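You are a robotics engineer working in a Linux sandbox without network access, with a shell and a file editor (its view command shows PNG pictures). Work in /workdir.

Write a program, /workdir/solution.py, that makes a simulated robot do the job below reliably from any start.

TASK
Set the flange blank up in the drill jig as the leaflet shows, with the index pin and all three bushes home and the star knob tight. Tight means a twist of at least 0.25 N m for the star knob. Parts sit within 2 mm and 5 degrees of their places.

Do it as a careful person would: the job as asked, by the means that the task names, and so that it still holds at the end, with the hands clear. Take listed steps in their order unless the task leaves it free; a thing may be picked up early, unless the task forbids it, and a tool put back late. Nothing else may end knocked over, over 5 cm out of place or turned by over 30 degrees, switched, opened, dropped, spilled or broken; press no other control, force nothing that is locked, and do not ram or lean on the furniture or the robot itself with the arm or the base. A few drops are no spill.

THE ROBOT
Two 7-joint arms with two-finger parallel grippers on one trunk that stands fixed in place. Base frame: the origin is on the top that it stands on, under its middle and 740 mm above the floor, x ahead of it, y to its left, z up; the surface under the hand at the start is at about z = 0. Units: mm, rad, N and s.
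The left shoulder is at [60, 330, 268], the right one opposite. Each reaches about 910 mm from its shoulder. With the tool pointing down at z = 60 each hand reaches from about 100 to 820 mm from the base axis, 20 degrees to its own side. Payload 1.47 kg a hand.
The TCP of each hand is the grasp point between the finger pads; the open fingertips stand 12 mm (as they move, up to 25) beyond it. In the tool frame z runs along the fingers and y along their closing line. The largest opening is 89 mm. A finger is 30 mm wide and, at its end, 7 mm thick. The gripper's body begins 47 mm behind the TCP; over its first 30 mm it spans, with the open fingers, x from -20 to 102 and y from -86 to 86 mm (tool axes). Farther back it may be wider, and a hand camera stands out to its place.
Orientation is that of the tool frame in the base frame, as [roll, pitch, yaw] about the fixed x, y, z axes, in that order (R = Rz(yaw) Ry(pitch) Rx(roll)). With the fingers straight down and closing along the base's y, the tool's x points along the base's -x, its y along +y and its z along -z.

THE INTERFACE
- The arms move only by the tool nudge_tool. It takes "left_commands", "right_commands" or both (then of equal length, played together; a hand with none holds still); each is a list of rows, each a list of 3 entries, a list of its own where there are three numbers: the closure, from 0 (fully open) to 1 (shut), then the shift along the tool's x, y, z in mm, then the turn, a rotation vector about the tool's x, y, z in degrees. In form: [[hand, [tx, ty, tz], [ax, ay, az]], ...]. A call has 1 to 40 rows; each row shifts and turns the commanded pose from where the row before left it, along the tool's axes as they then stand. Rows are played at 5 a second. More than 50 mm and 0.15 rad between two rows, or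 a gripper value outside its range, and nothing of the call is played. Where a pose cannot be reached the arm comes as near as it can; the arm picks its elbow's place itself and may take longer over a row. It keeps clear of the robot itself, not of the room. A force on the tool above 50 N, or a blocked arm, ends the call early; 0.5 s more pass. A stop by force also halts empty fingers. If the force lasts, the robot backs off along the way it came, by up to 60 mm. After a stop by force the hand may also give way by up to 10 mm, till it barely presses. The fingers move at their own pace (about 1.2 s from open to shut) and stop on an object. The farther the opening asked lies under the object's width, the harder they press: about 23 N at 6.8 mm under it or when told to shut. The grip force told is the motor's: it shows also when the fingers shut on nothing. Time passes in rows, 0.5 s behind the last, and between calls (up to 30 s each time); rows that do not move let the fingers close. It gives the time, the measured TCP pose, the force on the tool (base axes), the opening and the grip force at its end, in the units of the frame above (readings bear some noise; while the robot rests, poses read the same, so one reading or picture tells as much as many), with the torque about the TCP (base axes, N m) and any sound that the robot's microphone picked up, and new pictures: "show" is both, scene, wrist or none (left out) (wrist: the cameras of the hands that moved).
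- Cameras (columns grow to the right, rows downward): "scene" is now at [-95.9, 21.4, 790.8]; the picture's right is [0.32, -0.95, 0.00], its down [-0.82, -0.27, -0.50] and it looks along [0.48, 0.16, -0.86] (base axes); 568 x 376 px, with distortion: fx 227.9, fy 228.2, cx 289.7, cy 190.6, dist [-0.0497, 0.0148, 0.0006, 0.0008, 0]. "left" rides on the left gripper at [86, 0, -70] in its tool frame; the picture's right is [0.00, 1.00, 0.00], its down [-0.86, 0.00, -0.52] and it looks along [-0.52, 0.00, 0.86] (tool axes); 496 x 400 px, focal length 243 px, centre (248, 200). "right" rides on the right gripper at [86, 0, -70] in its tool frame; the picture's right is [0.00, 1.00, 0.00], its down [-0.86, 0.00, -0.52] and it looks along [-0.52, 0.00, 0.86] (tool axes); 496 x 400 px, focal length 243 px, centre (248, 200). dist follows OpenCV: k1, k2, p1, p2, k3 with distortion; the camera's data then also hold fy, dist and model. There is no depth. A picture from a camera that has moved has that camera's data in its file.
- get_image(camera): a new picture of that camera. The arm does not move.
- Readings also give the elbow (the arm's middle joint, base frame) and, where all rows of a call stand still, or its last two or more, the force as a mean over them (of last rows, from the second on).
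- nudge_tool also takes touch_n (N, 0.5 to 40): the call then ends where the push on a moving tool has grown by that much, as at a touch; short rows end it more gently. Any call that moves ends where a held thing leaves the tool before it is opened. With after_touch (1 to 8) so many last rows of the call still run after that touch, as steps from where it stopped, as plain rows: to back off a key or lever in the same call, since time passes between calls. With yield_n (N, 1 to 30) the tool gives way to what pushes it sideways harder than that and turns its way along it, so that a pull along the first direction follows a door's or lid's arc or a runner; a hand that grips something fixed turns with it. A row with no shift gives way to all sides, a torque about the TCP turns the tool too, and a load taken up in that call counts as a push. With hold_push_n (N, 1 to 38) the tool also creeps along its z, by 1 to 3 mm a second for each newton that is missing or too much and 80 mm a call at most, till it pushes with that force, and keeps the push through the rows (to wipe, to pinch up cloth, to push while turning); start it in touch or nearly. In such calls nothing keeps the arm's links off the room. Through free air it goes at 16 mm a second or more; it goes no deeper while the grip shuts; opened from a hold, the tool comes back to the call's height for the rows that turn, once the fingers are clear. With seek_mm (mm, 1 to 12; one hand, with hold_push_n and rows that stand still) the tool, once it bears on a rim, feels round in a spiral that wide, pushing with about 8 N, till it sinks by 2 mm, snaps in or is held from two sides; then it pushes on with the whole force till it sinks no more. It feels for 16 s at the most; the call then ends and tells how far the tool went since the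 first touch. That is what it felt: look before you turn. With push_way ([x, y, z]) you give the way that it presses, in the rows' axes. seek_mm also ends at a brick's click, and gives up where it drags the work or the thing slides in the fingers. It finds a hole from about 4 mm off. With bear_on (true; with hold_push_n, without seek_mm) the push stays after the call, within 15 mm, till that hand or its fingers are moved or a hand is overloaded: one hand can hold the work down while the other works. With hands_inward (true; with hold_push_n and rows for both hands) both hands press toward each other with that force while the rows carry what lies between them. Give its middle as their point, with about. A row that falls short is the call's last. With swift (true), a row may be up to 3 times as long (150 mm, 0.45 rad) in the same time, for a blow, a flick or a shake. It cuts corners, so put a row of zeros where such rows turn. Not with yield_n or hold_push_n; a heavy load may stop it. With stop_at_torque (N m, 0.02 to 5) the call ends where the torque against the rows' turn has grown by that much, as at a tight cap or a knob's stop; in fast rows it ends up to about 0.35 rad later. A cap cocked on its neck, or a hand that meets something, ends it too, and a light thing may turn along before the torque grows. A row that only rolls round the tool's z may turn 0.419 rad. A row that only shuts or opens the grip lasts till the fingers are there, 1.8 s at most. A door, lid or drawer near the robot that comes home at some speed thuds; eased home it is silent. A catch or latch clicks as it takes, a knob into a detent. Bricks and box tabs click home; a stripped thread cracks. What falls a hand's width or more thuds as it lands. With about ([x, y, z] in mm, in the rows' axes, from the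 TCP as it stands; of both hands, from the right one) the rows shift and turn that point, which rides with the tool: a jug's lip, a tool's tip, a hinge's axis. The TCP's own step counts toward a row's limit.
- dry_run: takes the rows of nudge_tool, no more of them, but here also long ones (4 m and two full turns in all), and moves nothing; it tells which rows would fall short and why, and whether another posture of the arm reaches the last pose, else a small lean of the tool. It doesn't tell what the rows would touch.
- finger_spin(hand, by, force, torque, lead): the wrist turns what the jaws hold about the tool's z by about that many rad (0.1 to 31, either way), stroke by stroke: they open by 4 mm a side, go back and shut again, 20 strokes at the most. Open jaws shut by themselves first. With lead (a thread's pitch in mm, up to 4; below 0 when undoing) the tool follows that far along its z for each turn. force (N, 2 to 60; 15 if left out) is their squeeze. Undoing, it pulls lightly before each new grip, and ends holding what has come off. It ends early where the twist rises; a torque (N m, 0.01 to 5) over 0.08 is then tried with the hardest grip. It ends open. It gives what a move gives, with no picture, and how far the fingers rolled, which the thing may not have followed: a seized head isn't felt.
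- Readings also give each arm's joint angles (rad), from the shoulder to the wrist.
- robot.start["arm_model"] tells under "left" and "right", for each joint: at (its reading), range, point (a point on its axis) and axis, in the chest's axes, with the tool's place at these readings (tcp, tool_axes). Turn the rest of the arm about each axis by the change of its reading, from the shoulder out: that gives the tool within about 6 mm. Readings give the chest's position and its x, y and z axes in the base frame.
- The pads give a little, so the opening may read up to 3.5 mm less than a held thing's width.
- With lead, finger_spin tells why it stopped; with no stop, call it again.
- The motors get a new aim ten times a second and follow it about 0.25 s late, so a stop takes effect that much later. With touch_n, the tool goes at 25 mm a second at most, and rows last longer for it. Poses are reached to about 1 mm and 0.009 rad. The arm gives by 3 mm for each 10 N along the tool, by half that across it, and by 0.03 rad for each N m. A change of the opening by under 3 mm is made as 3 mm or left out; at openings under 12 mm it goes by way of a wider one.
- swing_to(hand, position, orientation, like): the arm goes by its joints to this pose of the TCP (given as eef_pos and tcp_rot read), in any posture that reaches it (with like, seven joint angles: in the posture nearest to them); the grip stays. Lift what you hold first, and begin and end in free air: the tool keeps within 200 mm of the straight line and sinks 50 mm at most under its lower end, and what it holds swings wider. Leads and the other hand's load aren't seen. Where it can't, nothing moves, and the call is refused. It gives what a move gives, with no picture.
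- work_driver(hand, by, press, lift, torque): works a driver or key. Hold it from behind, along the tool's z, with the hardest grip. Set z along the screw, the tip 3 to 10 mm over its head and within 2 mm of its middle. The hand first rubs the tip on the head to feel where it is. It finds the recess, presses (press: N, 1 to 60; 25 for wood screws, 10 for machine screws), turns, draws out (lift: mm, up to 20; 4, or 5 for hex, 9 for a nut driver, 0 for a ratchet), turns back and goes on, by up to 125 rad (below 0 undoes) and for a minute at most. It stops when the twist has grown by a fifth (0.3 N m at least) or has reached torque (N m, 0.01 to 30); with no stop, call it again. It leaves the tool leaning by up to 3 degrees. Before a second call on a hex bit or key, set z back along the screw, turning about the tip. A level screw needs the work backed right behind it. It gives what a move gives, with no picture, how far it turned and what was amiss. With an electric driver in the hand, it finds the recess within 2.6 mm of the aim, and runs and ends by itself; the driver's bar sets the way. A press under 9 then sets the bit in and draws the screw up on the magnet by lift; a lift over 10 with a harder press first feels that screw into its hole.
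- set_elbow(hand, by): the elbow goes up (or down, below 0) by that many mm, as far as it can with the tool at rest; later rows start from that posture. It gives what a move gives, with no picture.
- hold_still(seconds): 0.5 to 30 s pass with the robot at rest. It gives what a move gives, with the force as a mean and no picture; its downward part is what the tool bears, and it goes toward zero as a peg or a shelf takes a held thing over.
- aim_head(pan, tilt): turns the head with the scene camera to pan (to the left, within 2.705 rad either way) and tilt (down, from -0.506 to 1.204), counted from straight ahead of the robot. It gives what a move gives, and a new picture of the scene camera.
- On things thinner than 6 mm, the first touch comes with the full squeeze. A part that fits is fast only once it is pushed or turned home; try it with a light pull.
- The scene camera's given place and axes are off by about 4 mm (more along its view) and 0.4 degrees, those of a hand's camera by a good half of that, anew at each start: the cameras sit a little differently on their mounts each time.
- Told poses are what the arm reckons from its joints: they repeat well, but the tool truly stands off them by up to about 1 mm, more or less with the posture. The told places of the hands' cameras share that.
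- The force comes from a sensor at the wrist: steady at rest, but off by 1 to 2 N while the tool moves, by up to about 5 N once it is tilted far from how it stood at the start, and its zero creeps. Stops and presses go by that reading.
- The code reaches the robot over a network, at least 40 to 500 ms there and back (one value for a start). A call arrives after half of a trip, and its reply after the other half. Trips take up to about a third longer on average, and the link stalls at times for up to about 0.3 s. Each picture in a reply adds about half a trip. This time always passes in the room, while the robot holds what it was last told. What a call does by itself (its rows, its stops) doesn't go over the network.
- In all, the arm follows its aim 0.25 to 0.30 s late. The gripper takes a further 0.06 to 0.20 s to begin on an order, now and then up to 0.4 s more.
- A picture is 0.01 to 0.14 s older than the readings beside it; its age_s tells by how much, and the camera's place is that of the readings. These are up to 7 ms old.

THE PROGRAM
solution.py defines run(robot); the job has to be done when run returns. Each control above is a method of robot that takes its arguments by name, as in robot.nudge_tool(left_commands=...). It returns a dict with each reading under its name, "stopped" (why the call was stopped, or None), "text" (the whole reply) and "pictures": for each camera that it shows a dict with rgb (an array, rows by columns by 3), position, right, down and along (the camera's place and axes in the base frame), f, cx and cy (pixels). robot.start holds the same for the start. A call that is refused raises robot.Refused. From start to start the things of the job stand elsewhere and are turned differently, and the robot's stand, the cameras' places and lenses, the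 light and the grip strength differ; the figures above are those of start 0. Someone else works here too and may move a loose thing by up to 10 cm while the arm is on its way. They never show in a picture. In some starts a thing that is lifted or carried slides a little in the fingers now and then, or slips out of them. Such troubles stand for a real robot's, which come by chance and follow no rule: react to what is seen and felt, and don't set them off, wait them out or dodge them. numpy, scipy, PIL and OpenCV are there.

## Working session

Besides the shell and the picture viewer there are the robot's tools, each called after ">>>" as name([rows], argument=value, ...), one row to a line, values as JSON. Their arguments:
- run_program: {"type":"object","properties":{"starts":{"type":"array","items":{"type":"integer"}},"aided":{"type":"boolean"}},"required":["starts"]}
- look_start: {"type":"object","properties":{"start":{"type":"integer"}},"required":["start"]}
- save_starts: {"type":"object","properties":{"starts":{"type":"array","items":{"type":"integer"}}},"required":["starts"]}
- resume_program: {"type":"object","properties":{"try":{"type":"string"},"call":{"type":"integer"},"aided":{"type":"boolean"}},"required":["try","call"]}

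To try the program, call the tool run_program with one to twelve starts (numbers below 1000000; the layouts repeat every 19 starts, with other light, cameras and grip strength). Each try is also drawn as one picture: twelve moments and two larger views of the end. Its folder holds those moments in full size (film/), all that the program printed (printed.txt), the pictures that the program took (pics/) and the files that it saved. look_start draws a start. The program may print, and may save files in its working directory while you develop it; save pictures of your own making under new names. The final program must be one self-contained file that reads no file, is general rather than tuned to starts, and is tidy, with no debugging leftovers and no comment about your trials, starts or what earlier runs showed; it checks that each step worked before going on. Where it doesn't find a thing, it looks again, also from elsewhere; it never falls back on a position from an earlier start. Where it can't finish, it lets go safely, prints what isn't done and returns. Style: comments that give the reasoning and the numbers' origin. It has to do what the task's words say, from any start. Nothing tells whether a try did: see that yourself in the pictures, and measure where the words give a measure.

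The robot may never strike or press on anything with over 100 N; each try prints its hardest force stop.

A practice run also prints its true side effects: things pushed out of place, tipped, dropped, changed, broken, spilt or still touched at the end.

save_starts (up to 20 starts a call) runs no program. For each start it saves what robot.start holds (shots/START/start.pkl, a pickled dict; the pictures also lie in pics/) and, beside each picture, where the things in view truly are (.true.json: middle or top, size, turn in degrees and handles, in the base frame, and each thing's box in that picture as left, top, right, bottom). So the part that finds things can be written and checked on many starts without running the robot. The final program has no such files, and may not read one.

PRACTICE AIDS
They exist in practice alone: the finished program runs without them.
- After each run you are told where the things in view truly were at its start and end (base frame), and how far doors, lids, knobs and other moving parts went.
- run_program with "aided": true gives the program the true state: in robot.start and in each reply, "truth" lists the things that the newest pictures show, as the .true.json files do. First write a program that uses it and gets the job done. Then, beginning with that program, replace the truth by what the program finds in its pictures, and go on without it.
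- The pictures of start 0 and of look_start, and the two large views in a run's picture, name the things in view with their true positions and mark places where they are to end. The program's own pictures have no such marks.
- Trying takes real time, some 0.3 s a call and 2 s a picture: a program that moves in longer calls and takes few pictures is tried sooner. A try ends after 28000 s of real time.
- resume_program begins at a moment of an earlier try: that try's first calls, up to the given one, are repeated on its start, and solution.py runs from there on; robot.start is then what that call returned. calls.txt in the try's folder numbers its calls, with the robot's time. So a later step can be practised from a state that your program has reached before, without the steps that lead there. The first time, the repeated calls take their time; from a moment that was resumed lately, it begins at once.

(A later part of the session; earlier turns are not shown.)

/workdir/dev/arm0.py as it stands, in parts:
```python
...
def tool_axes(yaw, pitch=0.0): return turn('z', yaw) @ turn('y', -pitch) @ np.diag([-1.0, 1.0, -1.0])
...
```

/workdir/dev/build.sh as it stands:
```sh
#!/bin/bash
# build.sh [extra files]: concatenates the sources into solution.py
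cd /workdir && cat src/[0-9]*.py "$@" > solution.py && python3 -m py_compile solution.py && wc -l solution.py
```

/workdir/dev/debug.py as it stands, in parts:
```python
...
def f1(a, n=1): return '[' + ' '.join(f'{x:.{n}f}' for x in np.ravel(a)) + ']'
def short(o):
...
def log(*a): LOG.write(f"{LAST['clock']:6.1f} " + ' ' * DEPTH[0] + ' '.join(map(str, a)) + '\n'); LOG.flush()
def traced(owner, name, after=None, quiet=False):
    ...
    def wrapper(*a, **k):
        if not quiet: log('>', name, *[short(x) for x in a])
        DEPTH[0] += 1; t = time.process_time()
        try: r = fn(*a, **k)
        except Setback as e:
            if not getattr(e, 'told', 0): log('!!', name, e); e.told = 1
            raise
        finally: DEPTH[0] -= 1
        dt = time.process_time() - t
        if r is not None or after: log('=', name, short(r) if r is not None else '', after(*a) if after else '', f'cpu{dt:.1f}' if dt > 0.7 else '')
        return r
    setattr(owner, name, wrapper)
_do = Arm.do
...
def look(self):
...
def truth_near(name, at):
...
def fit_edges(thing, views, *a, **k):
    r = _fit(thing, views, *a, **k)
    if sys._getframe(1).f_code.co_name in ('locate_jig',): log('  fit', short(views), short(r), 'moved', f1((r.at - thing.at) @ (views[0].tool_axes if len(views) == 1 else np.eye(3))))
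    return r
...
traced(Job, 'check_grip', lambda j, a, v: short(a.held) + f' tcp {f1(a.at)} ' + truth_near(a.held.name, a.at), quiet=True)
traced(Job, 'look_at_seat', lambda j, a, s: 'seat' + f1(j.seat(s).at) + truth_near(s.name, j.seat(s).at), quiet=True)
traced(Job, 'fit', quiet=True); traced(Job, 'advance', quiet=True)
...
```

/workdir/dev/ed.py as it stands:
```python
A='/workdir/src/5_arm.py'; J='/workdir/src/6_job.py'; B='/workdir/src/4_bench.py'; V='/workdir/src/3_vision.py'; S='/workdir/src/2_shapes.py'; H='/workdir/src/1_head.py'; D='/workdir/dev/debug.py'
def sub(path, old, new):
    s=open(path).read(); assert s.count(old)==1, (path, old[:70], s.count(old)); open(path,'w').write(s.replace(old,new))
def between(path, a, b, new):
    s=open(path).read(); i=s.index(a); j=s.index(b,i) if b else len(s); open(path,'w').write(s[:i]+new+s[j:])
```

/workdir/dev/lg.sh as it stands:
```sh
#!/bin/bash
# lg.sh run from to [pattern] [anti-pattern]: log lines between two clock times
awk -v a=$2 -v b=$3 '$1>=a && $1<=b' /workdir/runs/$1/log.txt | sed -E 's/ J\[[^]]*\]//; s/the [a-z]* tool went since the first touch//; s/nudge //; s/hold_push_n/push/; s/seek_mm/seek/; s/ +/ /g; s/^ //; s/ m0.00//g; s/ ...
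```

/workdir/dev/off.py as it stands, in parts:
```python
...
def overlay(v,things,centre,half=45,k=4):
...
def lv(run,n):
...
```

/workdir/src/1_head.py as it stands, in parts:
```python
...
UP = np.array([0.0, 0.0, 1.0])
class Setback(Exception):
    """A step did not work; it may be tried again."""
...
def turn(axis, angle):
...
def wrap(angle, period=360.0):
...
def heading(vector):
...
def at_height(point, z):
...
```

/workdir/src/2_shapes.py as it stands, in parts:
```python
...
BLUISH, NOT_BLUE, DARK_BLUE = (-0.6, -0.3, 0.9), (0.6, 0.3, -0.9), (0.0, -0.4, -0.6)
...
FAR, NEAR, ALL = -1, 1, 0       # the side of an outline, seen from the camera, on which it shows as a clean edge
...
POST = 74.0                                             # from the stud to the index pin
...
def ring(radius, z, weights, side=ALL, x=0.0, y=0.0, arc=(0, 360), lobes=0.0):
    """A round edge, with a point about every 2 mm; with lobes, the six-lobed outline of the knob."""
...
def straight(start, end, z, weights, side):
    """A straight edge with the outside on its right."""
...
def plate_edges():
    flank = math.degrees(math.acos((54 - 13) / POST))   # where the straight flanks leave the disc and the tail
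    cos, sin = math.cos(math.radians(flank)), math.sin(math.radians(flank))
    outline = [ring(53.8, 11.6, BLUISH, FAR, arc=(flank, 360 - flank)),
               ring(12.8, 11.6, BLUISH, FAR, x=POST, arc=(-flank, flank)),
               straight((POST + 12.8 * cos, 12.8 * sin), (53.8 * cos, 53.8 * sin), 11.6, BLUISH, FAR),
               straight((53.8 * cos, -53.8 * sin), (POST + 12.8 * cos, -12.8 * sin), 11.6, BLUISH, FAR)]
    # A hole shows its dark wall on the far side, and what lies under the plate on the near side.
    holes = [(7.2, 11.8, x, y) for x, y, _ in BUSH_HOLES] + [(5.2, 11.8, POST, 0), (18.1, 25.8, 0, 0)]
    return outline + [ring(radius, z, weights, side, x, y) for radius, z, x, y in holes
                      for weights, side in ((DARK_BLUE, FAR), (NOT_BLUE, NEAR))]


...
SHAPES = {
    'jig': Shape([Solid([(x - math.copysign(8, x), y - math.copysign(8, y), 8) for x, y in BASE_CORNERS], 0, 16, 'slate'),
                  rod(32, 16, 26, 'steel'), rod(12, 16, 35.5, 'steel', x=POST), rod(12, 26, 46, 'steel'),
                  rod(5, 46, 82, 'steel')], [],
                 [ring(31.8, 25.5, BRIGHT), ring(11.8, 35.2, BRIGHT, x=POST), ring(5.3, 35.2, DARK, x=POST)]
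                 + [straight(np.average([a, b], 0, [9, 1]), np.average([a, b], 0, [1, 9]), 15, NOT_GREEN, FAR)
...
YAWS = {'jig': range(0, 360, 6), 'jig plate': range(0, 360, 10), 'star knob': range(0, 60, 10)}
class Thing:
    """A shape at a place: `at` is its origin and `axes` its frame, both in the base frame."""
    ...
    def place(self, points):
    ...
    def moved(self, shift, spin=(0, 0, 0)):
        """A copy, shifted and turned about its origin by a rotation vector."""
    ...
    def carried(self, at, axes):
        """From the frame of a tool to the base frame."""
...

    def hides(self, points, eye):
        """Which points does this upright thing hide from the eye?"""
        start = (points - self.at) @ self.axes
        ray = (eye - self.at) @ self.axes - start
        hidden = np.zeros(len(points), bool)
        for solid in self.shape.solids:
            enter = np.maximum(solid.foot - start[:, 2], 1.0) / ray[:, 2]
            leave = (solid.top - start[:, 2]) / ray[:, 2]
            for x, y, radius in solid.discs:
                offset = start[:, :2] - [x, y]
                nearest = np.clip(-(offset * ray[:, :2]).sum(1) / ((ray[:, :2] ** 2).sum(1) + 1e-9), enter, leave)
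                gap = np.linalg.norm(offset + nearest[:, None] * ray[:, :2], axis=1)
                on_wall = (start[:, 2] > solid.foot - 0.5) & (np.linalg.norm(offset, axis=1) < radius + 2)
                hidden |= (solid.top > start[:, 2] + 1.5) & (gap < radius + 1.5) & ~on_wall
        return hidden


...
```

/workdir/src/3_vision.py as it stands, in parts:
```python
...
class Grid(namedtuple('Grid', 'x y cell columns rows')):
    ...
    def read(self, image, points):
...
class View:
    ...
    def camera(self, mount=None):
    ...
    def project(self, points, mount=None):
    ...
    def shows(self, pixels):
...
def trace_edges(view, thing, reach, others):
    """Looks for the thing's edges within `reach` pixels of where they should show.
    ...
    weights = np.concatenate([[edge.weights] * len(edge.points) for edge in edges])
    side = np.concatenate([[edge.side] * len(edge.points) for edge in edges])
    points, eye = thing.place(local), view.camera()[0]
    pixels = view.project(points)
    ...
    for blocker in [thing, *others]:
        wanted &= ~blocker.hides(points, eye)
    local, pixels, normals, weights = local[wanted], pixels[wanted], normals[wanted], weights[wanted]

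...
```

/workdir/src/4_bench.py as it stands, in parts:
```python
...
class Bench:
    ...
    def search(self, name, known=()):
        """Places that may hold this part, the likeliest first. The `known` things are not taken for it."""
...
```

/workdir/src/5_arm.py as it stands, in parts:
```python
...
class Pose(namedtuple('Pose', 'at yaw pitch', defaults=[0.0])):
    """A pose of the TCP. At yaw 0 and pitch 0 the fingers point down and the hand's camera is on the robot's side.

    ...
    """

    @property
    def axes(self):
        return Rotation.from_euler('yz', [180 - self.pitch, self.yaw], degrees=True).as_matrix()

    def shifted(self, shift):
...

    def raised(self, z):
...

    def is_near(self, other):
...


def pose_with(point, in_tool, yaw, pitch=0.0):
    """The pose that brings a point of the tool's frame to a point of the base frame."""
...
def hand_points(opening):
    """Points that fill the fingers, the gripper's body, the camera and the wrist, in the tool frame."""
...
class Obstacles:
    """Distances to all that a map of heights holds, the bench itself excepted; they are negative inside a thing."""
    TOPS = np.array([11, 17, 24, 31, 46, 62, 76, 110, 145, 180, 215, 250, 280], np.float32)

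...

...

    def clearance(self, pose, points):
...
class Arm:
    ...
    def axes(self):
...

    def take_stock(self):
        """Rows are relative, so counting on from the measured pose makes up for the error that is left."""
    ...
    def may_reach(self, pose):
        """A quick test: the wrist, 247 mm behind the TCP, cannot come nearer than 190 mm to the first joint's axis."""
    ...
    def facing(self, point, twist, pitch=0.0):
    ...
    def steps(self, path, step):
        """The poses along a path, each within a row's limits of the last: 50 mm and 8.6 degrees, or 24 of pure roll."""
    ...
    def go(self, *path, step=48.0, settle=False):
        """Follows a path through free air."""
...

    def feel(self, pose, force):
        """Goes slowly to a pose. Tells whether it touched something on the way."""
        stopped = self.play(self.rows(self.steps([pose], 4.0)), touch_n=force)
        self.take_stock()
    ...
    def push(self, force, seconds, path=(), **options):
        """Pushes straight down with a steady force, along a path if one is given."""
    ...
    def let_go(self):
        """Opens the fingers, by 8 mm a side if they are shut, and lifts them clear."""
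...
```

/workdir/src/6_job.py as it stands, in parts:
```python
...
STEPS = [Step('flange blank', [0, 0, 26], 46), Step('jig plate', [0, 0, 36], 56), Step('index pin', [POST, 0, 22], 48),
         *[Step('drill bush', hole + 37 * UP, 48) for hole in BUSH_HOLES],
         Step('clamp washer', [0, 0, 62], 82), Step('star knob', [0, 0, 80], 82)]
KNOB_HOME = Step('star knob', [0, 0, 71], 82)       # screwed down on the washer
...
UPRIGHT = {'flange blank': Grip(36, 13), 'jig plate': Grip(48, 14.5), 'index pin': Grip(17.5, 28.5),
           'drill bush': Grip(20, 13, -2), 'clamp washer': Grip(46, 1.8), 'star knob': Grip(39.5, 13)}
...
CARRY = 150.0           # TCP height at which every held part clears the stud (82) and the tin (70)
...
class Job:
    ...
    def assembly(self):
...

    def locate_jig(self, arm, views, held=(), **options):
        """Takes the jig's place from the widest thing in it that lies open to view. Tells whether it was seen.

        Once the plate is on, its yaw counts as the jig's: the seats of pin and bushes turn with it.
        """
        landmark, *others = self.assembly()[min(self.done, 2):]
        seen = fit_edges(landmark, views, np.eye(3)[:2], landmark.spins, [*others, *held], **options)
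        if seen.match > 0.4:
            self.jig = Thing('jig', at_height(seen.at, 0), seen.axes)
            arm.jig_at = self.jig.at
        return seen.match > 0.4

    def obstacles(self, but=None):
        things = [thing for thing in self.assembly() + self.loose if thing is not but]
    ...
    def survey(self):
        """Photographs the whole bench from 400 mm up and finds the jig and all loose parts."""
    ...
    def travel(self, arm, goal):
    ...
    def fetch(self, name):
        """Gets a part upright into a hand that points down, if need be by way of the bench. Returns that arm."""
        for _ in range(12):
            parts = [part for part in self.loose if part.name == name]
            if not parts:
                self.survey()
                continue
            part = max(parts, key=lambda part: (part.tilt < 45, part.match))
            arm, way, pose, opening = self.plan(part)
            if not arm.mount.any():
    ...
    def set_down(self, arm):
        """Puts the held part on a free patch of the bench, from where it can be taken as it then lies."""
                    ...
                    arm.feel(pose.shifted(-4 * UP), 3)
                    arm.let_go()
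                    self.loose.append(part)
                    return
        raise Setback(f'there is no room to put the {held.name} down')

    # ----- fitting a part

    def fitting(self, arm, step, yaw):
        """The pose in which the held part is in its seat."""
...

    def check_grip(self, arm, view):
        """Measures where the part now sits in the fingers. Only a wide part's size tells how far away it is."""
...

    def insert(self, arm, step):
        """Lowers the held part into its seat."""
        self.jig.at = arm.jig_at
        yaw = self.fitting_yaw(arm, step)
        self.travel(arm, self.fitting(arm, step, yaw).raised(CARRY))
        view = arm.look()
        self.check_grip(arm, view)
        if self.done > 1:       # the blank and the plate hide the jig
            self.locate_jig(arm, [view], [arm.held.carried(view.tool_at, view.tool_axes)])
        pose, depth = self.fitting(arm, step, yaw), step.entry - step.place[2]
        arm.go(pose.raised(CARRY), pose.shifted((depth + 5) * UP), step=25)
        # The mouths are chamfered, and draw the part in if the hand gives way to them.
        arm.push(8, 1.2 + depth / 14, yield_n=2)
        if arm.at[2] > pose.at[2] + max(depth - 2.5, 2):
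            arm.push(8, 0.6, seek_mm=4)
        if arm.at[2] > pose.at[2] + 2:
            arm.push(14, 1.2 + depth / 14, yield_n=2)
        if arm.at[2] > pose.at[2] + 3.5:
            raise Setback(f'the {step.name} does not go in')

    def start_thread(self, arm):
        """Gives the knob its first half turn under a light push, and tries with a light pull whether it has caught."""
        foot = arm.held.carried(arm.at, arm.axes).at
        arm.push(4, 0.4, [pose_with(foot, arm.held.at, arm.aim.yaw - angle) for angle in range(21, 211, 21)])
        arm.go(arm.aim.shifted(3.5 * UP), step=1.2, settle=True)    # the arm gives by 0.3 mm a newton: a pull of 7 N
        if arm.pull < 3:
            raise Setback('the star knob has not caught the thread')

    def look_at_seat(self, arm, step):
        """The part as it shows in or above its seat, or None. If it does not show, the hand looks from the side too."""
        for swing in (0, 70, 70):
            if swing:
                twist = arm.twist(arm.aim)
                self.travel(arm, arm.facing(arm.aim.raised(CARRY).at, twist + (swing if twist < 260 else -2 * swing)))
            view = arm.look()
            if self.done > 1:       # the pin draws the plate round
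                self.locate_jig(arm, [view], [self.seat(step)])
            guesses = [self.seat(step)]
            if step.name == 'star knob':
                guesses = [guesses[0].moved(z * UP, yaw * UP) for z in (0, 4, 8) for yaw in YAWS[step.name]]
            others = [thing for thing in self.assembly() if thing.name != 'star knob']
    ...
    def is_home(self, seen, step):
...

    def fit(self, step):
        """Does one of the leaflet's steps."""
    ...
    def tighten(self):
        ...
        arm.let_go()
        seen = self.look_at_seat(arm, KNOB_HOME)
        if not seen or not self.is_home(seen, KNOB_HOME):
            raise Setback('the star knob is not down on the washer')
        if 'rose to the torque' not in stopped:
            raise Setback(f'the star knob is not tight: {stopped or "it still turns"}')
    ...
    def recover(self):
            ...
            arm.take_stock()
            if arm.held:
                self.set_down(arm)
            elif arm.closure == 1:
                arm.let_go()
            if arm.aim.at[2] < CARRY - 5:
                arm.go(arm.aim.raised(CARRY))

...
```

```bash
cd /workdir && cat > dev/t_yaw.py <<'E'
exec(open('/workdir/dev/off.py').read())
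ims=[]
for run,n,at,done in (('018_start55',24,[390.2,201.4],2),('018_start49',43,[339.5,199.6],5),('018_start49',48,[339.5,199.8],6),('018_start49',52,[340,200],7)):
    v=lv(run,n); A=turn('z',-90); jig=Thing('jig',[*at,0],A); seats=[Thing(s.name,jig.place(s.place),A) for s in STEPS[:done+1]]
    p=fit_edges(seats[1],[v],np.eye(3)[:2],seats[1].spins,seats[2:]); q=fit_edges(seats[1],[v],np.eye(3)[:2],(),seats[2:])
    print(run,n,p.at,round(p.yaw,1),round(p.match,2),'fixed',q.at,round(q.match,2))
    k=3;half=110; u=np.rint(v.project(p.at)).astype(int); im=overlay(v,[],p.at,half,k); x0,y0=u-half
    loc,px,nn,_=trace_edges(v,q,2.5,seats[2:])
    for a,b in zip(v.project(q.place(loc)),px):
        cv2.circle(im,(int((a[0]+.5-x0)*k),int((a[1]+.5-y0)*k)),1,(255,0,255),-1); cv2.circle(im,(int((b[0]+.5-x0)*k),int((b[1]+.5-y0)*k)),1,(0,255,255),-1)
    ims.append(im)
cv2.imwrite('/workdir/pics/a.png',np.vstack([np.hstack(ims[:2]),np.hstack(ims[2:])]))
E
python3 dev/t_yaw.py
```

```text
018_start55 24 [389.75 201.14  36.  ] -87.1 0.75 fixed [389.75 201.15  36.  ] 0.68
018_start49 43 [338.79 199.92  36.  ] -91.5 0.58 fixed [338.73 200.28  36.  ] 0.57
018_start49 48 [339.26 200.24  36.  ] -92.3 0.41 fixed [339.24 200.28  36.  ] 0.39
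018_start49 52 [340.  199.1  36. ] -89.4 0.51 fixed [340.09 199.03  36.  ] 0.48
```

View /workdir/pics/a.png

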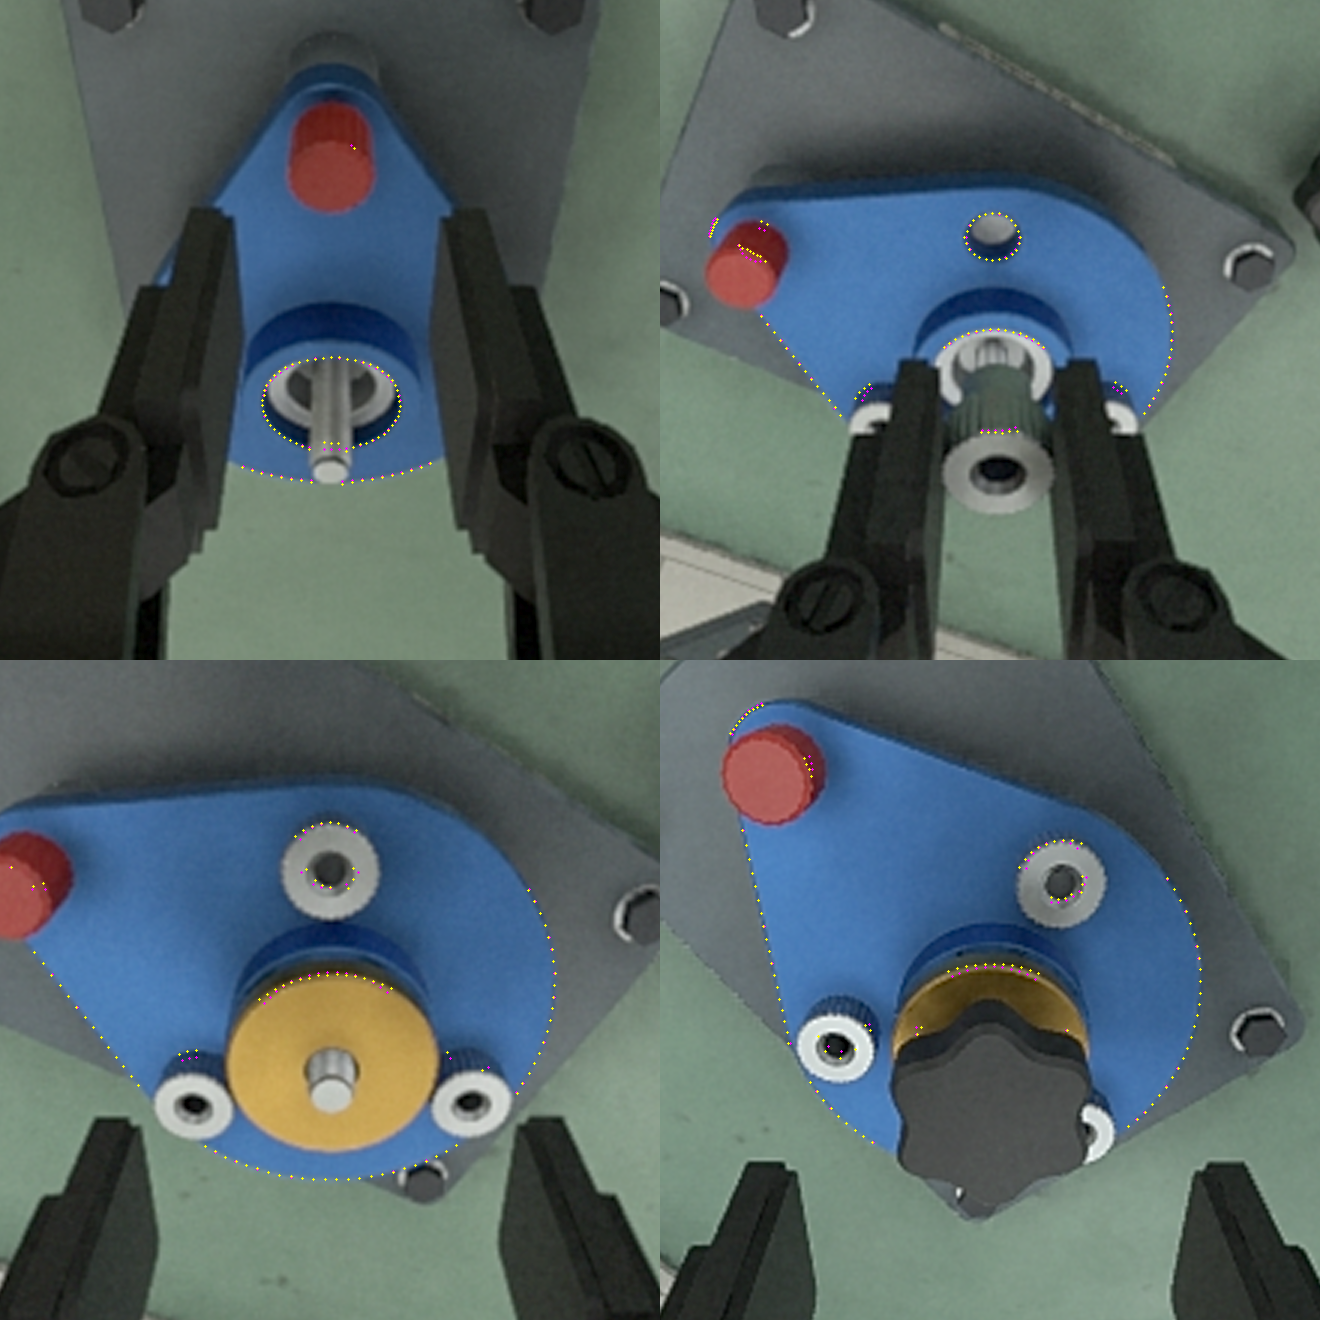

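```bash
cd /workdir && python3 - <<'E'
exec(open('/workdir/dev/ed.py').read())
between(S,"    outline = [ring(53.8","    # A hole shows","""    outline = []
    for z, side in ((11.6, FAR), (0.4, NEAR)):
        outline += [ring(53.8, z, BLUISH, side, arc=(flank, 360 - flank)),
                    ring(12.8, z, BLUISH, side, x=POST, arc=(-flank, flank)),
                    straight((POST + 12.8 * cos, 12.8 * sin), (53.8 * cos, 53.8 * sin), z, BLUISH, side),
                    straight((53.8 * cos, -53.8 * sin), (POST + 12.8 * cos, -12.8 * sin), z, BLUISH, side)]
""")
sub(S,'''    def hides(self, points, eye):
        """Which points does this upright thing hide from the eye?"""''','''    def hides(self, points, eye, own):
        """Which points does this upright thing hide from the eye? They may be its `own`, which lie on its walls."""''')
sub(S,"& ~on_wall\n","& ~(on_wall & own)\n")
sub(V,"blocker.hides(points, eye)","blocker.hides(points, eye, blocker is thing)")
E
cat > dev/t_yaw2.py <<'E'
exec(open('/workdir/dev/off.py').read())
import re
for s in (38,55,49,42):
    run=f'018_start{s}'; out=[]; name=None; done=-1; prev=None
    for line in open(f'/workdir/runs/{run}/log.txt'):
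        m=re.search(r'= look_at_seat',line)
        f=re.search(r'fit \(v(\d+)\) <plate \[(\S+) (\S+)',line)
        if f:
            n=int(f[1]); v=lv(run,n); A=turn('z',-90); jig=Thing('jig',[float(f[2]),float(f[3]),0],A); k=min(done+1+(v.held is None),8)
            seats=[Thing(q.name,jig.place(q.place),A) for q in STEPS[:k]]; oth=[jig]+seats[2:]+([v.held.carried(v.tool_at,v.tool_axes)] if v.held else [])
            p=fit_edges(seats[1],[v],np.eye(3)[:2],seats[1].spins,oth); q=fit_edges(seats[1],[v],np.eye(3)[:2],(),oth)
            out.append(f'{v.hand[0]}{n} {q.at[0]:.1f},{q.at[1]:.1f} y{p.yaw+90:.1f} m{q.match:.2f};')
        if m: done+=1
    print(s,*out)
E
python3 dev/t_yaw2.py; T=$(grep "> insert . plate" runs/018_start42/log.txt | head -1 | awk '{print $1}'); W=170 N=12 dev/lg.sh 018_start42 $(python3 -c "print($T-5)") 9999 . 'look v'
```

```text
38 l23 388.4,149.7 y-0.2 m0.88; l24 389.1,149.8 y-0.2 m0.78; r31 390.9,150.0 y-0.4 m0.80; r32 390.5,149.6 y0.9 m0.84; r35 390.6,149.9 y0.0 m0.83; r36 390.1,149.9 y-0.6 m0.77; r43 390.9,150.2 y0.5 m0.88; r44 391.3,150.3 y1.0 m0.84; r47 392.2,150.1 y0.7 m0.84; r48 392.3,150.5 y0.7 m0.68; r51 391.8,149.3 y-0.0 m0.85;
55 l23 389.7,201.3 y-0.3 m0.62; l24 389.8,201.3 y-0.0 m0.83;
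49 l23 340.9,198.9 y0.2 m0.84; l24 340.7,199.6 y-0.1 m0.78; l27 340.6,199.5 y-0.1 m0.86; l28 340.4,199.5 y0.2 m0.91; l33 340.3,199.4 y0.0 m0.89; l34 340.4,199.4 y-0.0 m0.94; r43 338.9,200.4 y0.3 m0.86; r44 339.1,200.3 y0.8 m0.90; r47 339.0,200.2 y2.4 m0.66; r48 339.4,200.4 y0.3 m0.68; l51 340.1,198.3 y0.1 m0.77; l52 340.9,200.1 y0.7 m0.77; l53 338.8,200.4 y0.5 m0.79;
42 l38 289.2,150.1 y0.2 m0.63; l39 289.3,150.2 y0.2 m0.90; l42 289.2,150.8 y0.3 m0.89; l43 289.6,150.9 y0.2 m0.93; r50 290.9,149.6 y-0.2 m0.83; r51 290.6,149.3 y-0.6 m0.82; r54 290.5,149.4 y0.1 m0.87; r55 290.9,149.7 y0.2 m0.94; l58 289.7,150.4 y1.9 m0.70; l59 289.8,150.6 y-0.1 m0.71; l64 289.7,150.0 y-0.5 m0.73; l65 290.7,152.3 y0.2 m0.70;
3.2 . L swing 0 [279.3 620.1 319.9] w88.8 F[-0.1 -0.2 0.0] 
6.0 . R swing 0 [279.2 -620.4 319.9] w88.8 F[-0.1 0.0 -0.2] 
6.0 > fetch flange blank
6.0 > survey 
7.9 . L 6 [299.3 518.1 300.5] w88.8 F[0.0 0.3 0.2] 
10.8 . L 5 [498.7 528.3 314.9] w88.8 F[0.1 -0.2 -0.1] 
14.8 . L 7 [515.3 212.0 316.0] w88.8 F[0.0 -0.2 0.0] 
18.5 . L 5 [318.4 199.4 300.3] w88.8 F[0.0 -0.2 0.2] 
23.0 . L 14 [280.2 620.6 320.1] w88.8 F[0.1 -0.1 -0.1] 
26.0 . R 10 [315.5 -349.6 301.1] w88.8 F[0.5 -0.4 0.8] 
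28.8 . R 5 [511.8 -360.1 315.1] w88.8 F[-0.2 0.7 -0.6] 
31.9 . R 7 [516.3 -53.2 316.9] w88.8 F[0.2 0.0 0.5] 
```

```bash
cd /workdir && cat > dev/t_yaw3.py <<'E'
exec(open('/workdir/dev/off.py').read())
import re
E_=SHAPES['jig plate'].edges; allp=np.concatenate([e.points for e in E_]); grp=np.concatenate([[i]*len(e.points) for i,e in enumerate(E_)]); outw=np.concatenate([e.outward for e in E_])
res={}
for s in (38,55,49,42):
    run=f'018_start{s}'; done=-1
    for line in open(f'/workdir/runs/{run}/log.txt'):
        f=re.search(r'fit \(v(\d+)\) <plate \[(\S+) (\S+)',line)
        if f:
            v=lv(run,int(f[1])); A=turn('z',-90); jig=Thing('jig',[float(f[2]),float(f[3]),0],A); k=min(done+1+(v.held is None),8)
            seats=[Thing(q.name,jig.place(q.place),A) for q in STEPS[:k]]; oth=[jig]+seats[2:]+([v.held.carried(v.tool_at,v.tool_axes)] if v.held else [])
            q=fit_edges(seats[1],[v],np.eye(3)[:2],(),oth); loc,px,nn,_=trace_edges(v,q,2.5,oth)
            eye=v.camera()[0]
            for l,p,n in zip(loc,px,nn):
                c=np.where(np.abs(allp-l).sum(1)<1e-6)[0]; far=((outw[c[0]]@A.T)@(eye-q.place(l)))<0; i=c[0] if len(c)==1 or far else c[1]
                g=grp[i]; key=('far outline' if g<4 else 'near outline' if g<8 else ('hub' if g>=16 else 'hole')+('far' if far else 'near'))
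                res.setdefault((s,key),[]).append((p-v.project(q.place(l)))@n)
        if '= look_at_seat' in line: done+=1
for k,x in sorted(res.items(),key=lambda kv:kv[0][::-1]): print(k,len(x),np.percentile(x,[15,50,85]),end='; ')
E
python3 dev/t_yaw3.py; echo; grep -n "plate" runs/018_start42/log.txt | grep -E "insert|check_grip|sight" | sed -E 's/ +/ /g' | cut -c1-150 | head -12
```

```text
(38, 'far outline') 575 [-0.32  0.1   0.35]; (42, 'far outline') 459 [-0.36 -0.1   0.08]; (49, 'far outline') 663 [-0.28  0.02  0.25]; (55, 'far outline') 38 [-0.04  0.11  0.21]; (38, 'holefar') 115 [-0.76 -0.22  1.39]; (42, 'holefar') 76 [-0.68 -0.23  0.5 ]; (49, 'holefar') 115 [-0.47  0.48  1.43]; (55, 'holefar') 26 [-0.73 -0.34  0.32]; (38, 'holenear') 103 [-0.19  0.31  0.78]; (42, 'holenear') 67 [-0.05  0.15  0.35]; (49, 'holenear') 92 [0.02 0.32 0.57]; (55, 'holenear') 21 [-0.07  0.24  0.38]; (38, 'hubfar') 199 [-0.41  0.25  0.74]; (42, 'hubfar') 119 [-0.48 -0.13  0.19]; (49, 'hubfar') 203 [-0.15  0.42  0.79]; (55, 'hubfar') 23 [-0.28 -0.17 -0.01]; (38, 'hubnear') 149 [0.16 0.4  0.64]; (42, 'hubnear') 180 [0.04 0.32 0.48]; (49, 'hubnear') 151 [0.01 0.26 0.46]; (55, 'hubnear') 26 [-0.03  0.28  0.57]; (38, 'near outline') 359 [-1.08 -0.38  0.11]; (42, 'near outline') 396 [-1.45 -0.3   0.05]; (49, 'near outline') 361 [-0.91 -0.16  0.12]; (55, 'near outline') 84 [-2.19 -1.01 -0.1 ]; 
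116: 166.2 = sight <plate [304.8 530.9 0.0] y-150.0 t0.0 m0.85> TRUE [292 522 13] y-155.0 t0 
119: 168.6 = sight <plate [305.9 530.1 0.0] y-154.5 t0.0 m0.90> TRUE [292 522 13] y-155.0 t0 
125: 173.9 > insert L plate
128: 180.2 = check_grip <plate [0.8 -0.9 36.9] y109.7 t179.6 m0.00> tcp [290.1 151.1 150.6] TRUE [291 135 127] y-90.0 t1 
132: 188.6 !! insert the jig plate does not go in
143: 198.9 = sight <plate [320.0 362.9 0.0] y-60.0 t0.0 m0.87> TRUE [328 347 13] y-60.0 t0 
146: 201.3 = sight <plate [319.0 362.6 0.0] y-60.1 t0.0 m0.86> TRUE [328 347 13] y-60.0 t0 
152: 206.4 > insert L plate
155: 209.7 = check_grip <plate [-0.6 -0.7 37.4] y105.1 t180.0 m0.00> tcp [289.0 150.8 149.9] TRUE [289 134 126] y-89.0 t0 
```

```bash
cd /workdir && sed -i 's/((11.6, FAR), (0.4, NEAR))/((11.6, FAR), (1.2, NEAR))/' src/2_shapes.py && W=170 dev/lg.sh 018_start42 170 193; W=170 dev/lg.sh 018_start42 209 219; grep -h "hold_push" runs/018_start*/log.txt | grep -c seek;  grep -h "hold_push" runs/018_start*/log.txt | grep -c "'hold_push_n': 8, 'yield"
```

```text
170.0 . L 1 [305.9 530.2 57.9] w70.3 F[0.0 0.2 -0.4] 
171.9 . L 6 {touch_n: 6} [305.8 530.4 36.9] w70.3 F[-0.1 0.3 -0.3] 
173.9 . L 1 [305.6 530.4 36.9] w47.7 F[-0.8 0.0 1.1] 
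173.9 = fetch L 
173.9 > insert L plate
178.5 . L 15 [290.1 151.2 150.6] w47.7 F[0.0 0.6 -3.6] 
180.2 . look v31 L P([290.1 151.1 150.6] y-160 p0)
180.2 = check_grip <plate [0.8 -0.9 36.9] y109.7 t179.6> tcp [290.1 151.1 150.6] TRUE [291 135 127] y-90.0 t1 
182.0 . L 4 [288.1 149.3 98.2] w47.7 F[0.4 0.4 -3.3] 
185.3 . L 13 {push: 8, yield_n: 2} [288.7 149.7 78.8] a[0.0 0.2 -159.9] w47.7 F[-1.6 0.7 4.7] 
188.6 . L 13 {push: 14, yield_n: 2} [288.7 149.8 78.5] a[-0.4 0.1 -159.8] w47.7 F[-0.6 0.3 10.3] 
188.6 !! insert the jig plate does not go in
188.6 > set_down L
191.4 . L 10 [317.9 360.7 44.1] w47.7 F[-0.2 0.3 -3.6] 
192.9 . L 4 {touch_n: 3} [318.3 360.2 36.7] w47.7 F[-0.2 0.3 -3.5] | STOP row 4 (left hand): the force on the tool changed by as much as was asked
209.7 . look v34 L P([289.0 150.8 149.9] y-164 p0)
209.7 = check_grip <plate [-0.6 -0.7 37.4] y105.1 t180.0> tcp [289.0 150.8 149.9] TRUE [289 134 126] y-89.0 t0 
211.4 . L 4 [290.6 149.9 98.3] w48.1 F[-0.1 0.4 -3.6] 
214.7 . L 13 {push: 8, yield_n: 2} [290.6 150.1 72.8] a[0.1 -360.0 -165.0] w48.1 F[-0.2 3.0 7.5] 
216.4 . L 1 [290.2 150.1 72.7] w64.5 F[-0.2 0.3 -0.5] 
217.5 . L 2 [289.6 151.5 114.7] w64.5 F[-0.1 0.3 -0.7] 
218.4 . look v35 L P([289.6 151.4 114.4] y-165 p0)
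218.4 = look_at_seat <plate [289.2 150.6 35.6] y-89.9 m0.91> seat[289.2 150.6 36.0]TRUE [290 133 49] y-90.0 t0 
0
28
```

```bash
cd /workdir && python3 - <<'E'
exec(open('/workdir/dev/ed.py').read())
sub(A,"    TOPS = np.array([11, 17, 24, 31, 46, 62, 76, 110, 145, 180, 215, 250, 280], np.float32)","    # The heights that are told apart: just over the tops of the parts, of the jig's layers and of the tin.\n    TOPS = np.array([10, 17, 24, 31, 37, 48, 62, 76, 110, 145, 180, 215, 250, 280], np.float32)")
between(J,"    def locate_jig(","    def obstacles(",'''    def locate_jig(self, arm, views, held=(), **options):
        """Takes the jig's place from the widest thing in it that lies open to view. Returns that thing, if it shows."""
        others = self.assembly()
        landmark = others.pop(min(self.done, 2))
        spins = landmark.spins if self.done < 3 else ()     # the pin holds the plate to the jig's yaw
        seen = fit_edges(landmark, views, np.eye(3)[:2], spins, [*others, *held], **options)
        if seen.match < 0.4:
            return None
        self.jig = Thing('jig', at_height(seen.at, 0), self.jig.axes if self.done else seen.axes)
        arm.jig_at = self.jig.at
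        return seen

''')
sub(J,'''            parts = [part for part in self.loose if part.name == name]
            if not parts:
                self.survey()
                continue
            part = max(parts, key=lambda part: (part.tilt < 45, part.match))
''','''            if name not in [part.name for part in self.loose]:
                self.survey()
            parts = [part for part in self.loose if part.name == name]
            if not parts:
                raise Setback(f'the {name} was not found')
            part = max(parts, key=lambda part: (part.tilt < 45, part.match))
''')
sub(J,"        for _ in range(12):\n            if name","        for _ in range(8):\n            if name")
between(J,"    def fitting(self","    def check_grip(",'''    def fitting(self, arm, seat, yaw):
        """The pose in which the held part is in its seat."""
        if seat.name == 'jig plate':
            yaw = seat.yaw - heading(Pose(UP, 0).axes @ arm.held.axes[:, 0])
        return pose_with(seat.at, arm.held.at, yaw)

    def fitting_yaw(self, arm, seat):
        yaws = range(0, 360, 15)
        if seat.name == 'drill bush':       # the fingers go either side of the hole, clear of the collar
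            yaws = [heading(seat.at - self.jig.at) + angle for angle in (180, 0)]
        elif seat.name == 'star knob':      # with room for the first half turn
            return arm.facing(seat.at, 180).yaw + 100
        obstacles, points = self.obstacles(), hand_points(UPRIGHT[seat.name].width + 16)

        def merit(yaw):
            pose = self.fitting(arm, seat, yaw)
            turning = abs(arm.twist(pose) - arm.twist(arm.aim))
            return arm.may_reach(pose), min(obstacles.clearance(pose.shifted(8 * UP), points), 9) - turning / 100

        return max(yaws, key=merit)

''')
between(J,"    def insert(self","    def fit(self",'''    def insert(self, arm, step):
        """Lowers the held part into its seat."""
        self.jig.at = arm.jig_at
        yaw = self.fitting_yaw(arm, self.seat(step))
        self.travel(arm, self.fitting(arm, self.seat(step), yaw).raised(CARRY))
        view = arm.look()
        self.check_grip(arm, view)
        # A held blank or plate hides the jig.
        plate = self.done > 1 and self.locate_jig(arm, [view], [arm.held.carried(view.tool_at, view.tool_axes)])
        seat = self.seat(step)
        if plate:       # it may lie turned a little, till the pin draws it round
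            seat.at = self.jig.at + plate.axes @ step.place
        pose, depth = self.fitting(arm, seat, yaw), step.entry - step.place[2]
        arm.go(pose.raised(CARRY), pose.shifted((depth + 5) * UP), step=25)
        # The mouths are chamfered, and draw the part in if the hand gives way to them.
        seconds = 1.2 + depth / 14
        arm.push(8, seconds, yield_n=2)
        if arm.at[2] > pose.at[2] + max(depth - 2.5, 2):
            arm.push(8, 0.6, seek_mm=4)
        if arm.at[2] > pose.at[2] + 2:
            arm.push(14, seconds, yield_n=2)
        # More than half way in, a part binds only because the fingers hold it askew, and drops home as they open.
        if arm.at[2] > pose.at[2] + max(depth / 2, 3.5):
            raise Setback(f'the {step.name} does not go in')

    def start_thread(self, arm):
        """Gives the knob its first half turn under a light push, and tries with a light pull whether it has caught."""
        foot = arm.held.carried(arm.at, arm.axes).at
        arm.push(4, 0.4, [pose_with(foot, arm.held.at, arm.aim.yaw - angle) for angle in range(21, 211, 21)])
        height = arm.at[2]
        arm.feel(arm.aim.shifted(12 * UP), 10, step=1)      # from a push of 4 N to a pull of 6 N
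        if arm.at[2] > height + 4:
            raise Setback('the star knob has not caught the thread')

    def check_seat(self, arm, step):
        """Looks whether the part, now let go, is in its seat; if it does not seem so, from two more sides."""
        seen = None
        for swing in (0, 70, 140):
            if swing:
                twist = (arm.twist(arm.aim) + 70 - 40) % 280 + 40       # within the wrist's range
                self.travel(arm, arm.facing(arm.aim.raised(CARRY).at, twist))
            view = arm.look()
            if self.done > 1:
                self.locate_jig(arm, [view], [self.seat(step)])
            seat = self.seat(step)
            others = [thing for thing in self.assembly() if thing.name != 'star knob']
            guesses = [seat.moved(z * UP, yaw * UP) for z in range(0, step.entry - step.place[2], 4)
                       for yaw in (YAWS[step.name] if step.name == 'star knob' else [0])]
            best = max((fit_edges(guess, [view], [UP, view.tool_axes[:, 1]], seat.spins, others) for guess in guesses),
                       key=lambda fit: fit.match)
            if best.match > 0.4:
                seen = best
                askew = abs(wrap(seen.yaw - seat.yaw)) if step.name == 'jig plate' else 0
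                if np.linalg.norm(seen.at - seat.at) < 2 and askew < 2.5:
                    return
        if step is not KNOB_HOME:
            self.loose.append(seen or seat)
        raise Setback(f'the {step.name} is not home')

''')
sub(J,"range(0, step.entry - step.place[2], 4)","np.arange(0, step.entry - step.place[2], 4)")
sub(J,"        for swing in (0, 70, 140):\n            if swing:\n                twist = (arm.twist(arm.aim) + 70 - 40) % 280 + 40       # within the wrist's range\n","        for side in range(3):\n            if side:\n                twist = 40 + (arm.twist(arm.aim) + 30) % 280        # 70 degrees on, within the wrist's range\n")
sub(J,'''        arm.let_go()
        seen = self.look_at_seat(arm, step)
        if not seen or not self.is_home(seen, step):
            self.loose.append(seen or self.seat(step))
            raise Setback(f'the {step.name} is not home')
''','''        arm.let_go()
        self.check_seat(arm, step)
''')
sub(J,'''        seen = self.look_at_seat(arm, KNOB_HOME)
        if not seen or not self.is_home(seen, KNOB_HOME):
            raise Setback('the star knob is not down on the washer')
''','''        self.check_seat(arm, KNOB_HOME)
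''')
sub(A,"def feel(self, pose, force):","def feel(self, pose, force, step=4.0):")
sub(A,"self.steps([pose], 4.0)), touch_n","self.steps([pose], step)), touch_n")
between(A,"    @property\n    def pull","    def take_stock","")
sub(J,'''            if arm.held:
                self.set_down(arm)
''','''            if arm.held:
                if arm.at[2] < CARRY - 20 and arm.feel(arm.aim.shifted(30 * UP), 25, step=2):
                    arm.let_go()        # it is stuck fast, and is not torn out
                else:
                    self.set_down(arm)
''')
sub(D,"in ('locate_jig',)","in ('locate_jig',)")
sub(D,"traced(Job, 'look_at_seat', lambda j, a, s: 'seat' + f1(j.seat(s).at) + truth_near(s.name, j.seat(s).at), quiet=True)","traced(Job, 'check_seat', lambda j, a, s: short(BEST[0]) + 'seat' + f1(j.seat(s).at) + truth_near(s.name, j.seat(s).at), quiet=True)")
sub(D,"    return r\nfor _n in","    if sys._getframe(2).f_code.co_name == 'check_seat' and thing.name != 'jig plate' or len(a) > 2 and len(a[0]) == 2 and a[0][0] is UP:\n        if BEST[1] is not views[0] or r.match > BEST[0].match: BEST[:] = r, views[0]\n    return r\nBEST = [None, None]\nfor _n in")
E
python3 - <<'E'
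exec(open('/workdir/dev/ed.py').read())
sub(D,"sys._getframe(2).f_code.co_name == 'check_seat' and thing.name != 'jig plate' or len(a) > 2","len(a) > 2")
E
dev/build.sh dev/debug.py; T=$(grep -n "t90" runs/018_start38/log.txt | grep sight | head -1 | cut -d: -f2 | awk '{print $1}'); W=150 N=40 dev/lg.sh 018_start38 202 271 'plan|sight|set_down|pick|touch|!!|check_grip'
```

```text
1383 solution.py
203.0 = plan (R W(w20 p0 r0) P([501.3 -12.3 27.0] y4 p0) 42) 
210.3 = sight <bush [484.3 -13.4 10.0] y0.0 t90.0 m0.49> TRUE [495 -13 10] y91.0 t90 
212.5 = sight <bush [484.3 -13.4 10.0] y0.0 t90.0 m0.40> TRUE [495 -13 10] y91.0 t90 
212.5 > pick R <bush [484.3 -13.4 10.0] y0.0 t90.0 m0.40> W(w20 p0 r0)
215.6 . R 7 {touch_n: 6} [501.2 -12.9 27.3] w42.0 F[0.0 0.2 0.1] 
217.0 > set_down R
222.4 . R 4 {touch_n: 3} [561.7 -125.3 27.1] w19.6 F[0.1 -0.1 0.4] | STOP row 4 (right hand): the force on the tool changed by as much as was asked
224.6 = plan (R W(w20 p-60 r30) P([566.6 -135.7 27.0] y-67 p-60) 42) 
228.2 = sight <bush [555.7 -109.3 10.0] y-68.0 t90.0 m0.29> TRUE [559 -119 10] y23.0 t90 
230.4 = sight <bush [556.4 -109.1 10.0] y-72.0 t90.0 m0.31> TRUE [559 -119 10] y23.0 t90 
230.4 > pick R <bush [556.4 -109.1 10.0] y-72.0 t90.0 m0.31> W(w20 p-60 r30)
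233.5 . R 7 {touch_n: 6} [565.5 -135.4 26.6] w41.6 F[-0.5 0.8 0.2] 
235.1 > set_down R
243.1 . R 4 {touch_n: 3} [575.3 -126.5 29.9] w19.6 F[-0.1 -0.3 1.1] | STOP row 4 (right hand): the force on the tool changed by as much as was asked
245.3 = plan (R W(w20 p0 rNone) P([561.9 -120.5 38.0] y165 p0) 42) 
248.4 = sight <bush [559.3 -120.0 0.0] m0.73> TRUE [559 -120 12] y-149.0 t0 
250.5 = sight <bush [558.6 -119.5 0.0] m1.00> TRUE [559 -120 12] y-149.0 t0 
250.5 > pick R <bush [558.6 -119.5 0.0] m1.00> W(w20 p0 rNone)
253.2 . R 5 {touch_n: 6} [561.3 -119.5 38.1] w42.0 F[0.4 0.1 0.1] 
263.1 = check_grip <bush [-3.2 0.3 37.3] y-14.8 t179.9> tcp [355.3 127.3 149.9] TRUE [356 129 124] y78.0 t0 
```

```bash
cd /workdir && python3 - <<'E'
exec(open('/workdir/dev/ed.py').read())
sub(J,'''                if arm.at[2] < CARRY - 20 and arm.feel(arm.aim.shifted(30 * UP), 25, step=2):
                    arm.let_go()        # it is stuck fast, and is not torn out
                else:
                    self.set_down(arm)
''','''                self.set_down(arm)
''')
E
dev/build.sh dev/debug.py; python3 -m pyflakes solution.py 2>&1 | head -5
```

```text
1380 solution.py
python3.13: No module named pyflakes
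```

>>> run_program(starts=[74,58,59,60], aided=true)

```text
start 74: the program ran to its end; ended at 637 s after 300 calls; force stops 0; side effects: none; picture: runs/019_start74/film.png
truly, at the start (base frame, mm): flange blank middle [542.0, 573.0, 15.0], turned 64.0 degrees; jig plate middle [353.0, 391.0, 13.0], turned 100.0 degrees; drill bush middle [517.0, 150.0, 12.0], turned -91.0 degrees; drill bush middle [284.0, -116.0, 12.0], turned -174.0 degrees; drill bush middle [560.0, -267.0, 12.0], turned -53.0 degrees; index pin middle [348.0, 30.0, 22.0], turned -42.0 degrees; clamp washer middle [218.0, 32.0, 5.0], turned 18.0 degrees; star knob middle [564.0, -164.0, 14.0], turned -92.0 degrees; bush block middle [460.0, -70.0, 11.0], turned -90.0 degrees; flange jig leaflet middle [653.0, 253.0, 133.0], turned -82.0 degrees
truly, at the end (base frame, mm): flange blank middle [390.0, 200.0, 41.0], turned 20.0 degrees; jig plate middle [390.0, 184.0, 49.0], turned -90.0 degrees; drill bush middle [359.0, 347.0, 10.0], turned -86.0 degrees; drill bush middle [424.0, 180.0, 48.0], turned 82.0 degrees; drill bush middle [390.0, 239.0, 48.0], turned 112.0 degrees; index pin middle [390.0, 126.0, 44.0], turned -27.0 degrees; clamp washer middle [218.0, 32.0, 5.0], turned 18.0 degrees; star knob middle [564.0, -164.0, 14.0], turned -92.0 degrees
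Setback: the drill bush is not where it was.
Setback: no hand can get at the drill bush.
Setback: the drill bush is not where it was.
Setback: no hand can get at the drill bush.
Setback: no hand can get at the drill bush.
Setback: no hand can get at the drill bush.
Setback: no hand can get at the drill bush.
Setback: something is in the way of the fingers at the drill bush.
Setback: no hand can get at the drill bush.
Setback: no hand can get at the drill bush.
Not done: the drill bush is not fitted.
Not done: the clamp washer is not fitted.
Not done: the star knob is not fitted.
Not done: the star knob is not tight.
clock 636.5

start 58: the program ran to its end; ended at 499 s after 213 calls; force stops 0; side effects: none; picture: runs/019_start58/film.png
truly, at the start (base frame, mm): flange blank middle [208.0, 255.0, 15.0], turned 5.0 degrees; jig plate middle [363.0, 263.0, 13.0], turned -92.0 degrees; drill bush middle [462.0, 166.0, 12.0], turned 35.0 degrees; drill bush middle [272.0, -169.0, 12.0], turned 178.0 degrees; index pin middle [464.0, 6.0, 22.0], turned -34.0 degrees; star knob middle [520.0, -222.0, 14.0], turned -19.0 degrees; bush block middle [410.0, -170.0, 11.0], turned -90.0 degrees; flange jig leaflet middle [627.0, 102.0, 133.0], turned -91.0 degrees
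truly, at the end (base frame, mm): flange blank middle [340.0, 100.0, 41.0], turned -2.0 degrees; jig plate middle [340.0, 84.0, 49.0], turned -90.0 degrees; drill bush middle [340.0, 139.0, 48.0], turned 53.0 degrees; drill bush middle [306.0, 81.0, 48.0], turned 51.0 degrees; drill bush middle [374.0, 80.0, 48.0], turned 147.0 degrees; index pin middle [340.0, 26.0, 44.0], turned -47.0 degrees; clamp washer middle [340.0, 100.0, 67.0], turned 79.0 degrees; star knob middle [340.0, 100.0, 85.0], turned -37.0 degrees
Setback: the clamp washer is not where it was.
The jig is set up and the star knob is tight.
clock 499.1

start 59: the program ran to its end; ended at 523 s after 228 calls; force stops 0; side effects: none; picture: runs/019_start59/film.png
truly, at the start (base frame, mm): flange blank middle [483.0, 303.0, 15.0], turned 93.0 degrees; jig plate middle [439.0, 103.0, 13.0], turned -79.0 degrees; drill bush middle [598.0, -333.0, 12.0], turned -132.0 degrees; drill bush middle [466.0, -160.0, 12.0], turned 113.0 degrees; drill bush middle [471.0, -110.0, 12.0], turned 54.0 degrees; clamp washer middle [330.0, -323.0, 5.0], turned 155.0 degrees; star knob middle [247.0, -145.0, 14.0], turned -83.0 degrees; flange jig leaflet middle [653.0, -16.0, 133.0], turned -94.0 degrees; bush block middle [460.0, -320.0, 11.0], turned -90.0 degrees
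truly, at the end (base frame, mm): flange blank middle [390.0, -50.0, 41.0], turned 46.0 degrees; jig plate middle [390.0, -66.0, 49.0], turned -90.0 degrees; drill bush middle [424.0, -69.0, 48.0], turned -177.0 degrees; drill bush middle [390.0, -11.0, 48.0], turned 67.0 degrees; drill bush middle [356.0, -69.0, 48.0], turned 101.0 degrees; clamp washer middle [390.0, -49.0, 67.0], turned -160.0 degrees; star knob middle [390.0, -50.0, 85.0], turned -116.0 degrees
Setback: the star knob is not where it was.
The jig is set up and the star knob is tight.
clock 522.6

start 60: the program ran to its end; ended at 458 s after 191 calls; force stops 0; side effects: none; picture: runs/019_start60/film.png
truly, at the start (base frame, mm): flange blank middle [244.0, 172.0, 15.0], turned 121.0 degrees; jig plate middle [392.0, 365.0, 13.0], turned 111.0 degrees; drill bush middle [311.0, -47.0, 12.0], turned -56.0 degrees; drill bush middle [285.0, -109.0, 12.0], turned 124.0 degrees; drill bush middle [479.0, 44.0, 12.0], turned 148.0 degrees; index pin middle [414.0, -83.0, 22.0], turned -179.0 degrees; clamp washer middle [260.0, -168.0, 5.0], turned -107.0 degrees; star knob middle [561.0, -253.0, 14.0], turned 21.0 degrees; bush block middle [460.0, -220.0, 11.0], turned -90.0 degrees; flange jig leaflet middle [670.0, 52.0, 133.0], turned -92.0 degrees
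truly, at the end (base frame, mm): flange blank middle [390.0, 50.0, 41.0], turned 122.0 degrees; jig plate middle [390.0, 33.0, 49.0], turned -90.0 degrees; drill bush middle [356.0, 30.0, 48.0], turned -7.0 degrees; drill bush middle [423.0, 30.0, 48.0], turned 118.0 degrees; index pin middle [390.0, -24.0, 44.0], turned -177.0 degrees; star knob middle [390.0, 50.0, 85.0], turned -171.0 degrees
The jig is set up and the star knob is tight.
clock 457.7
```

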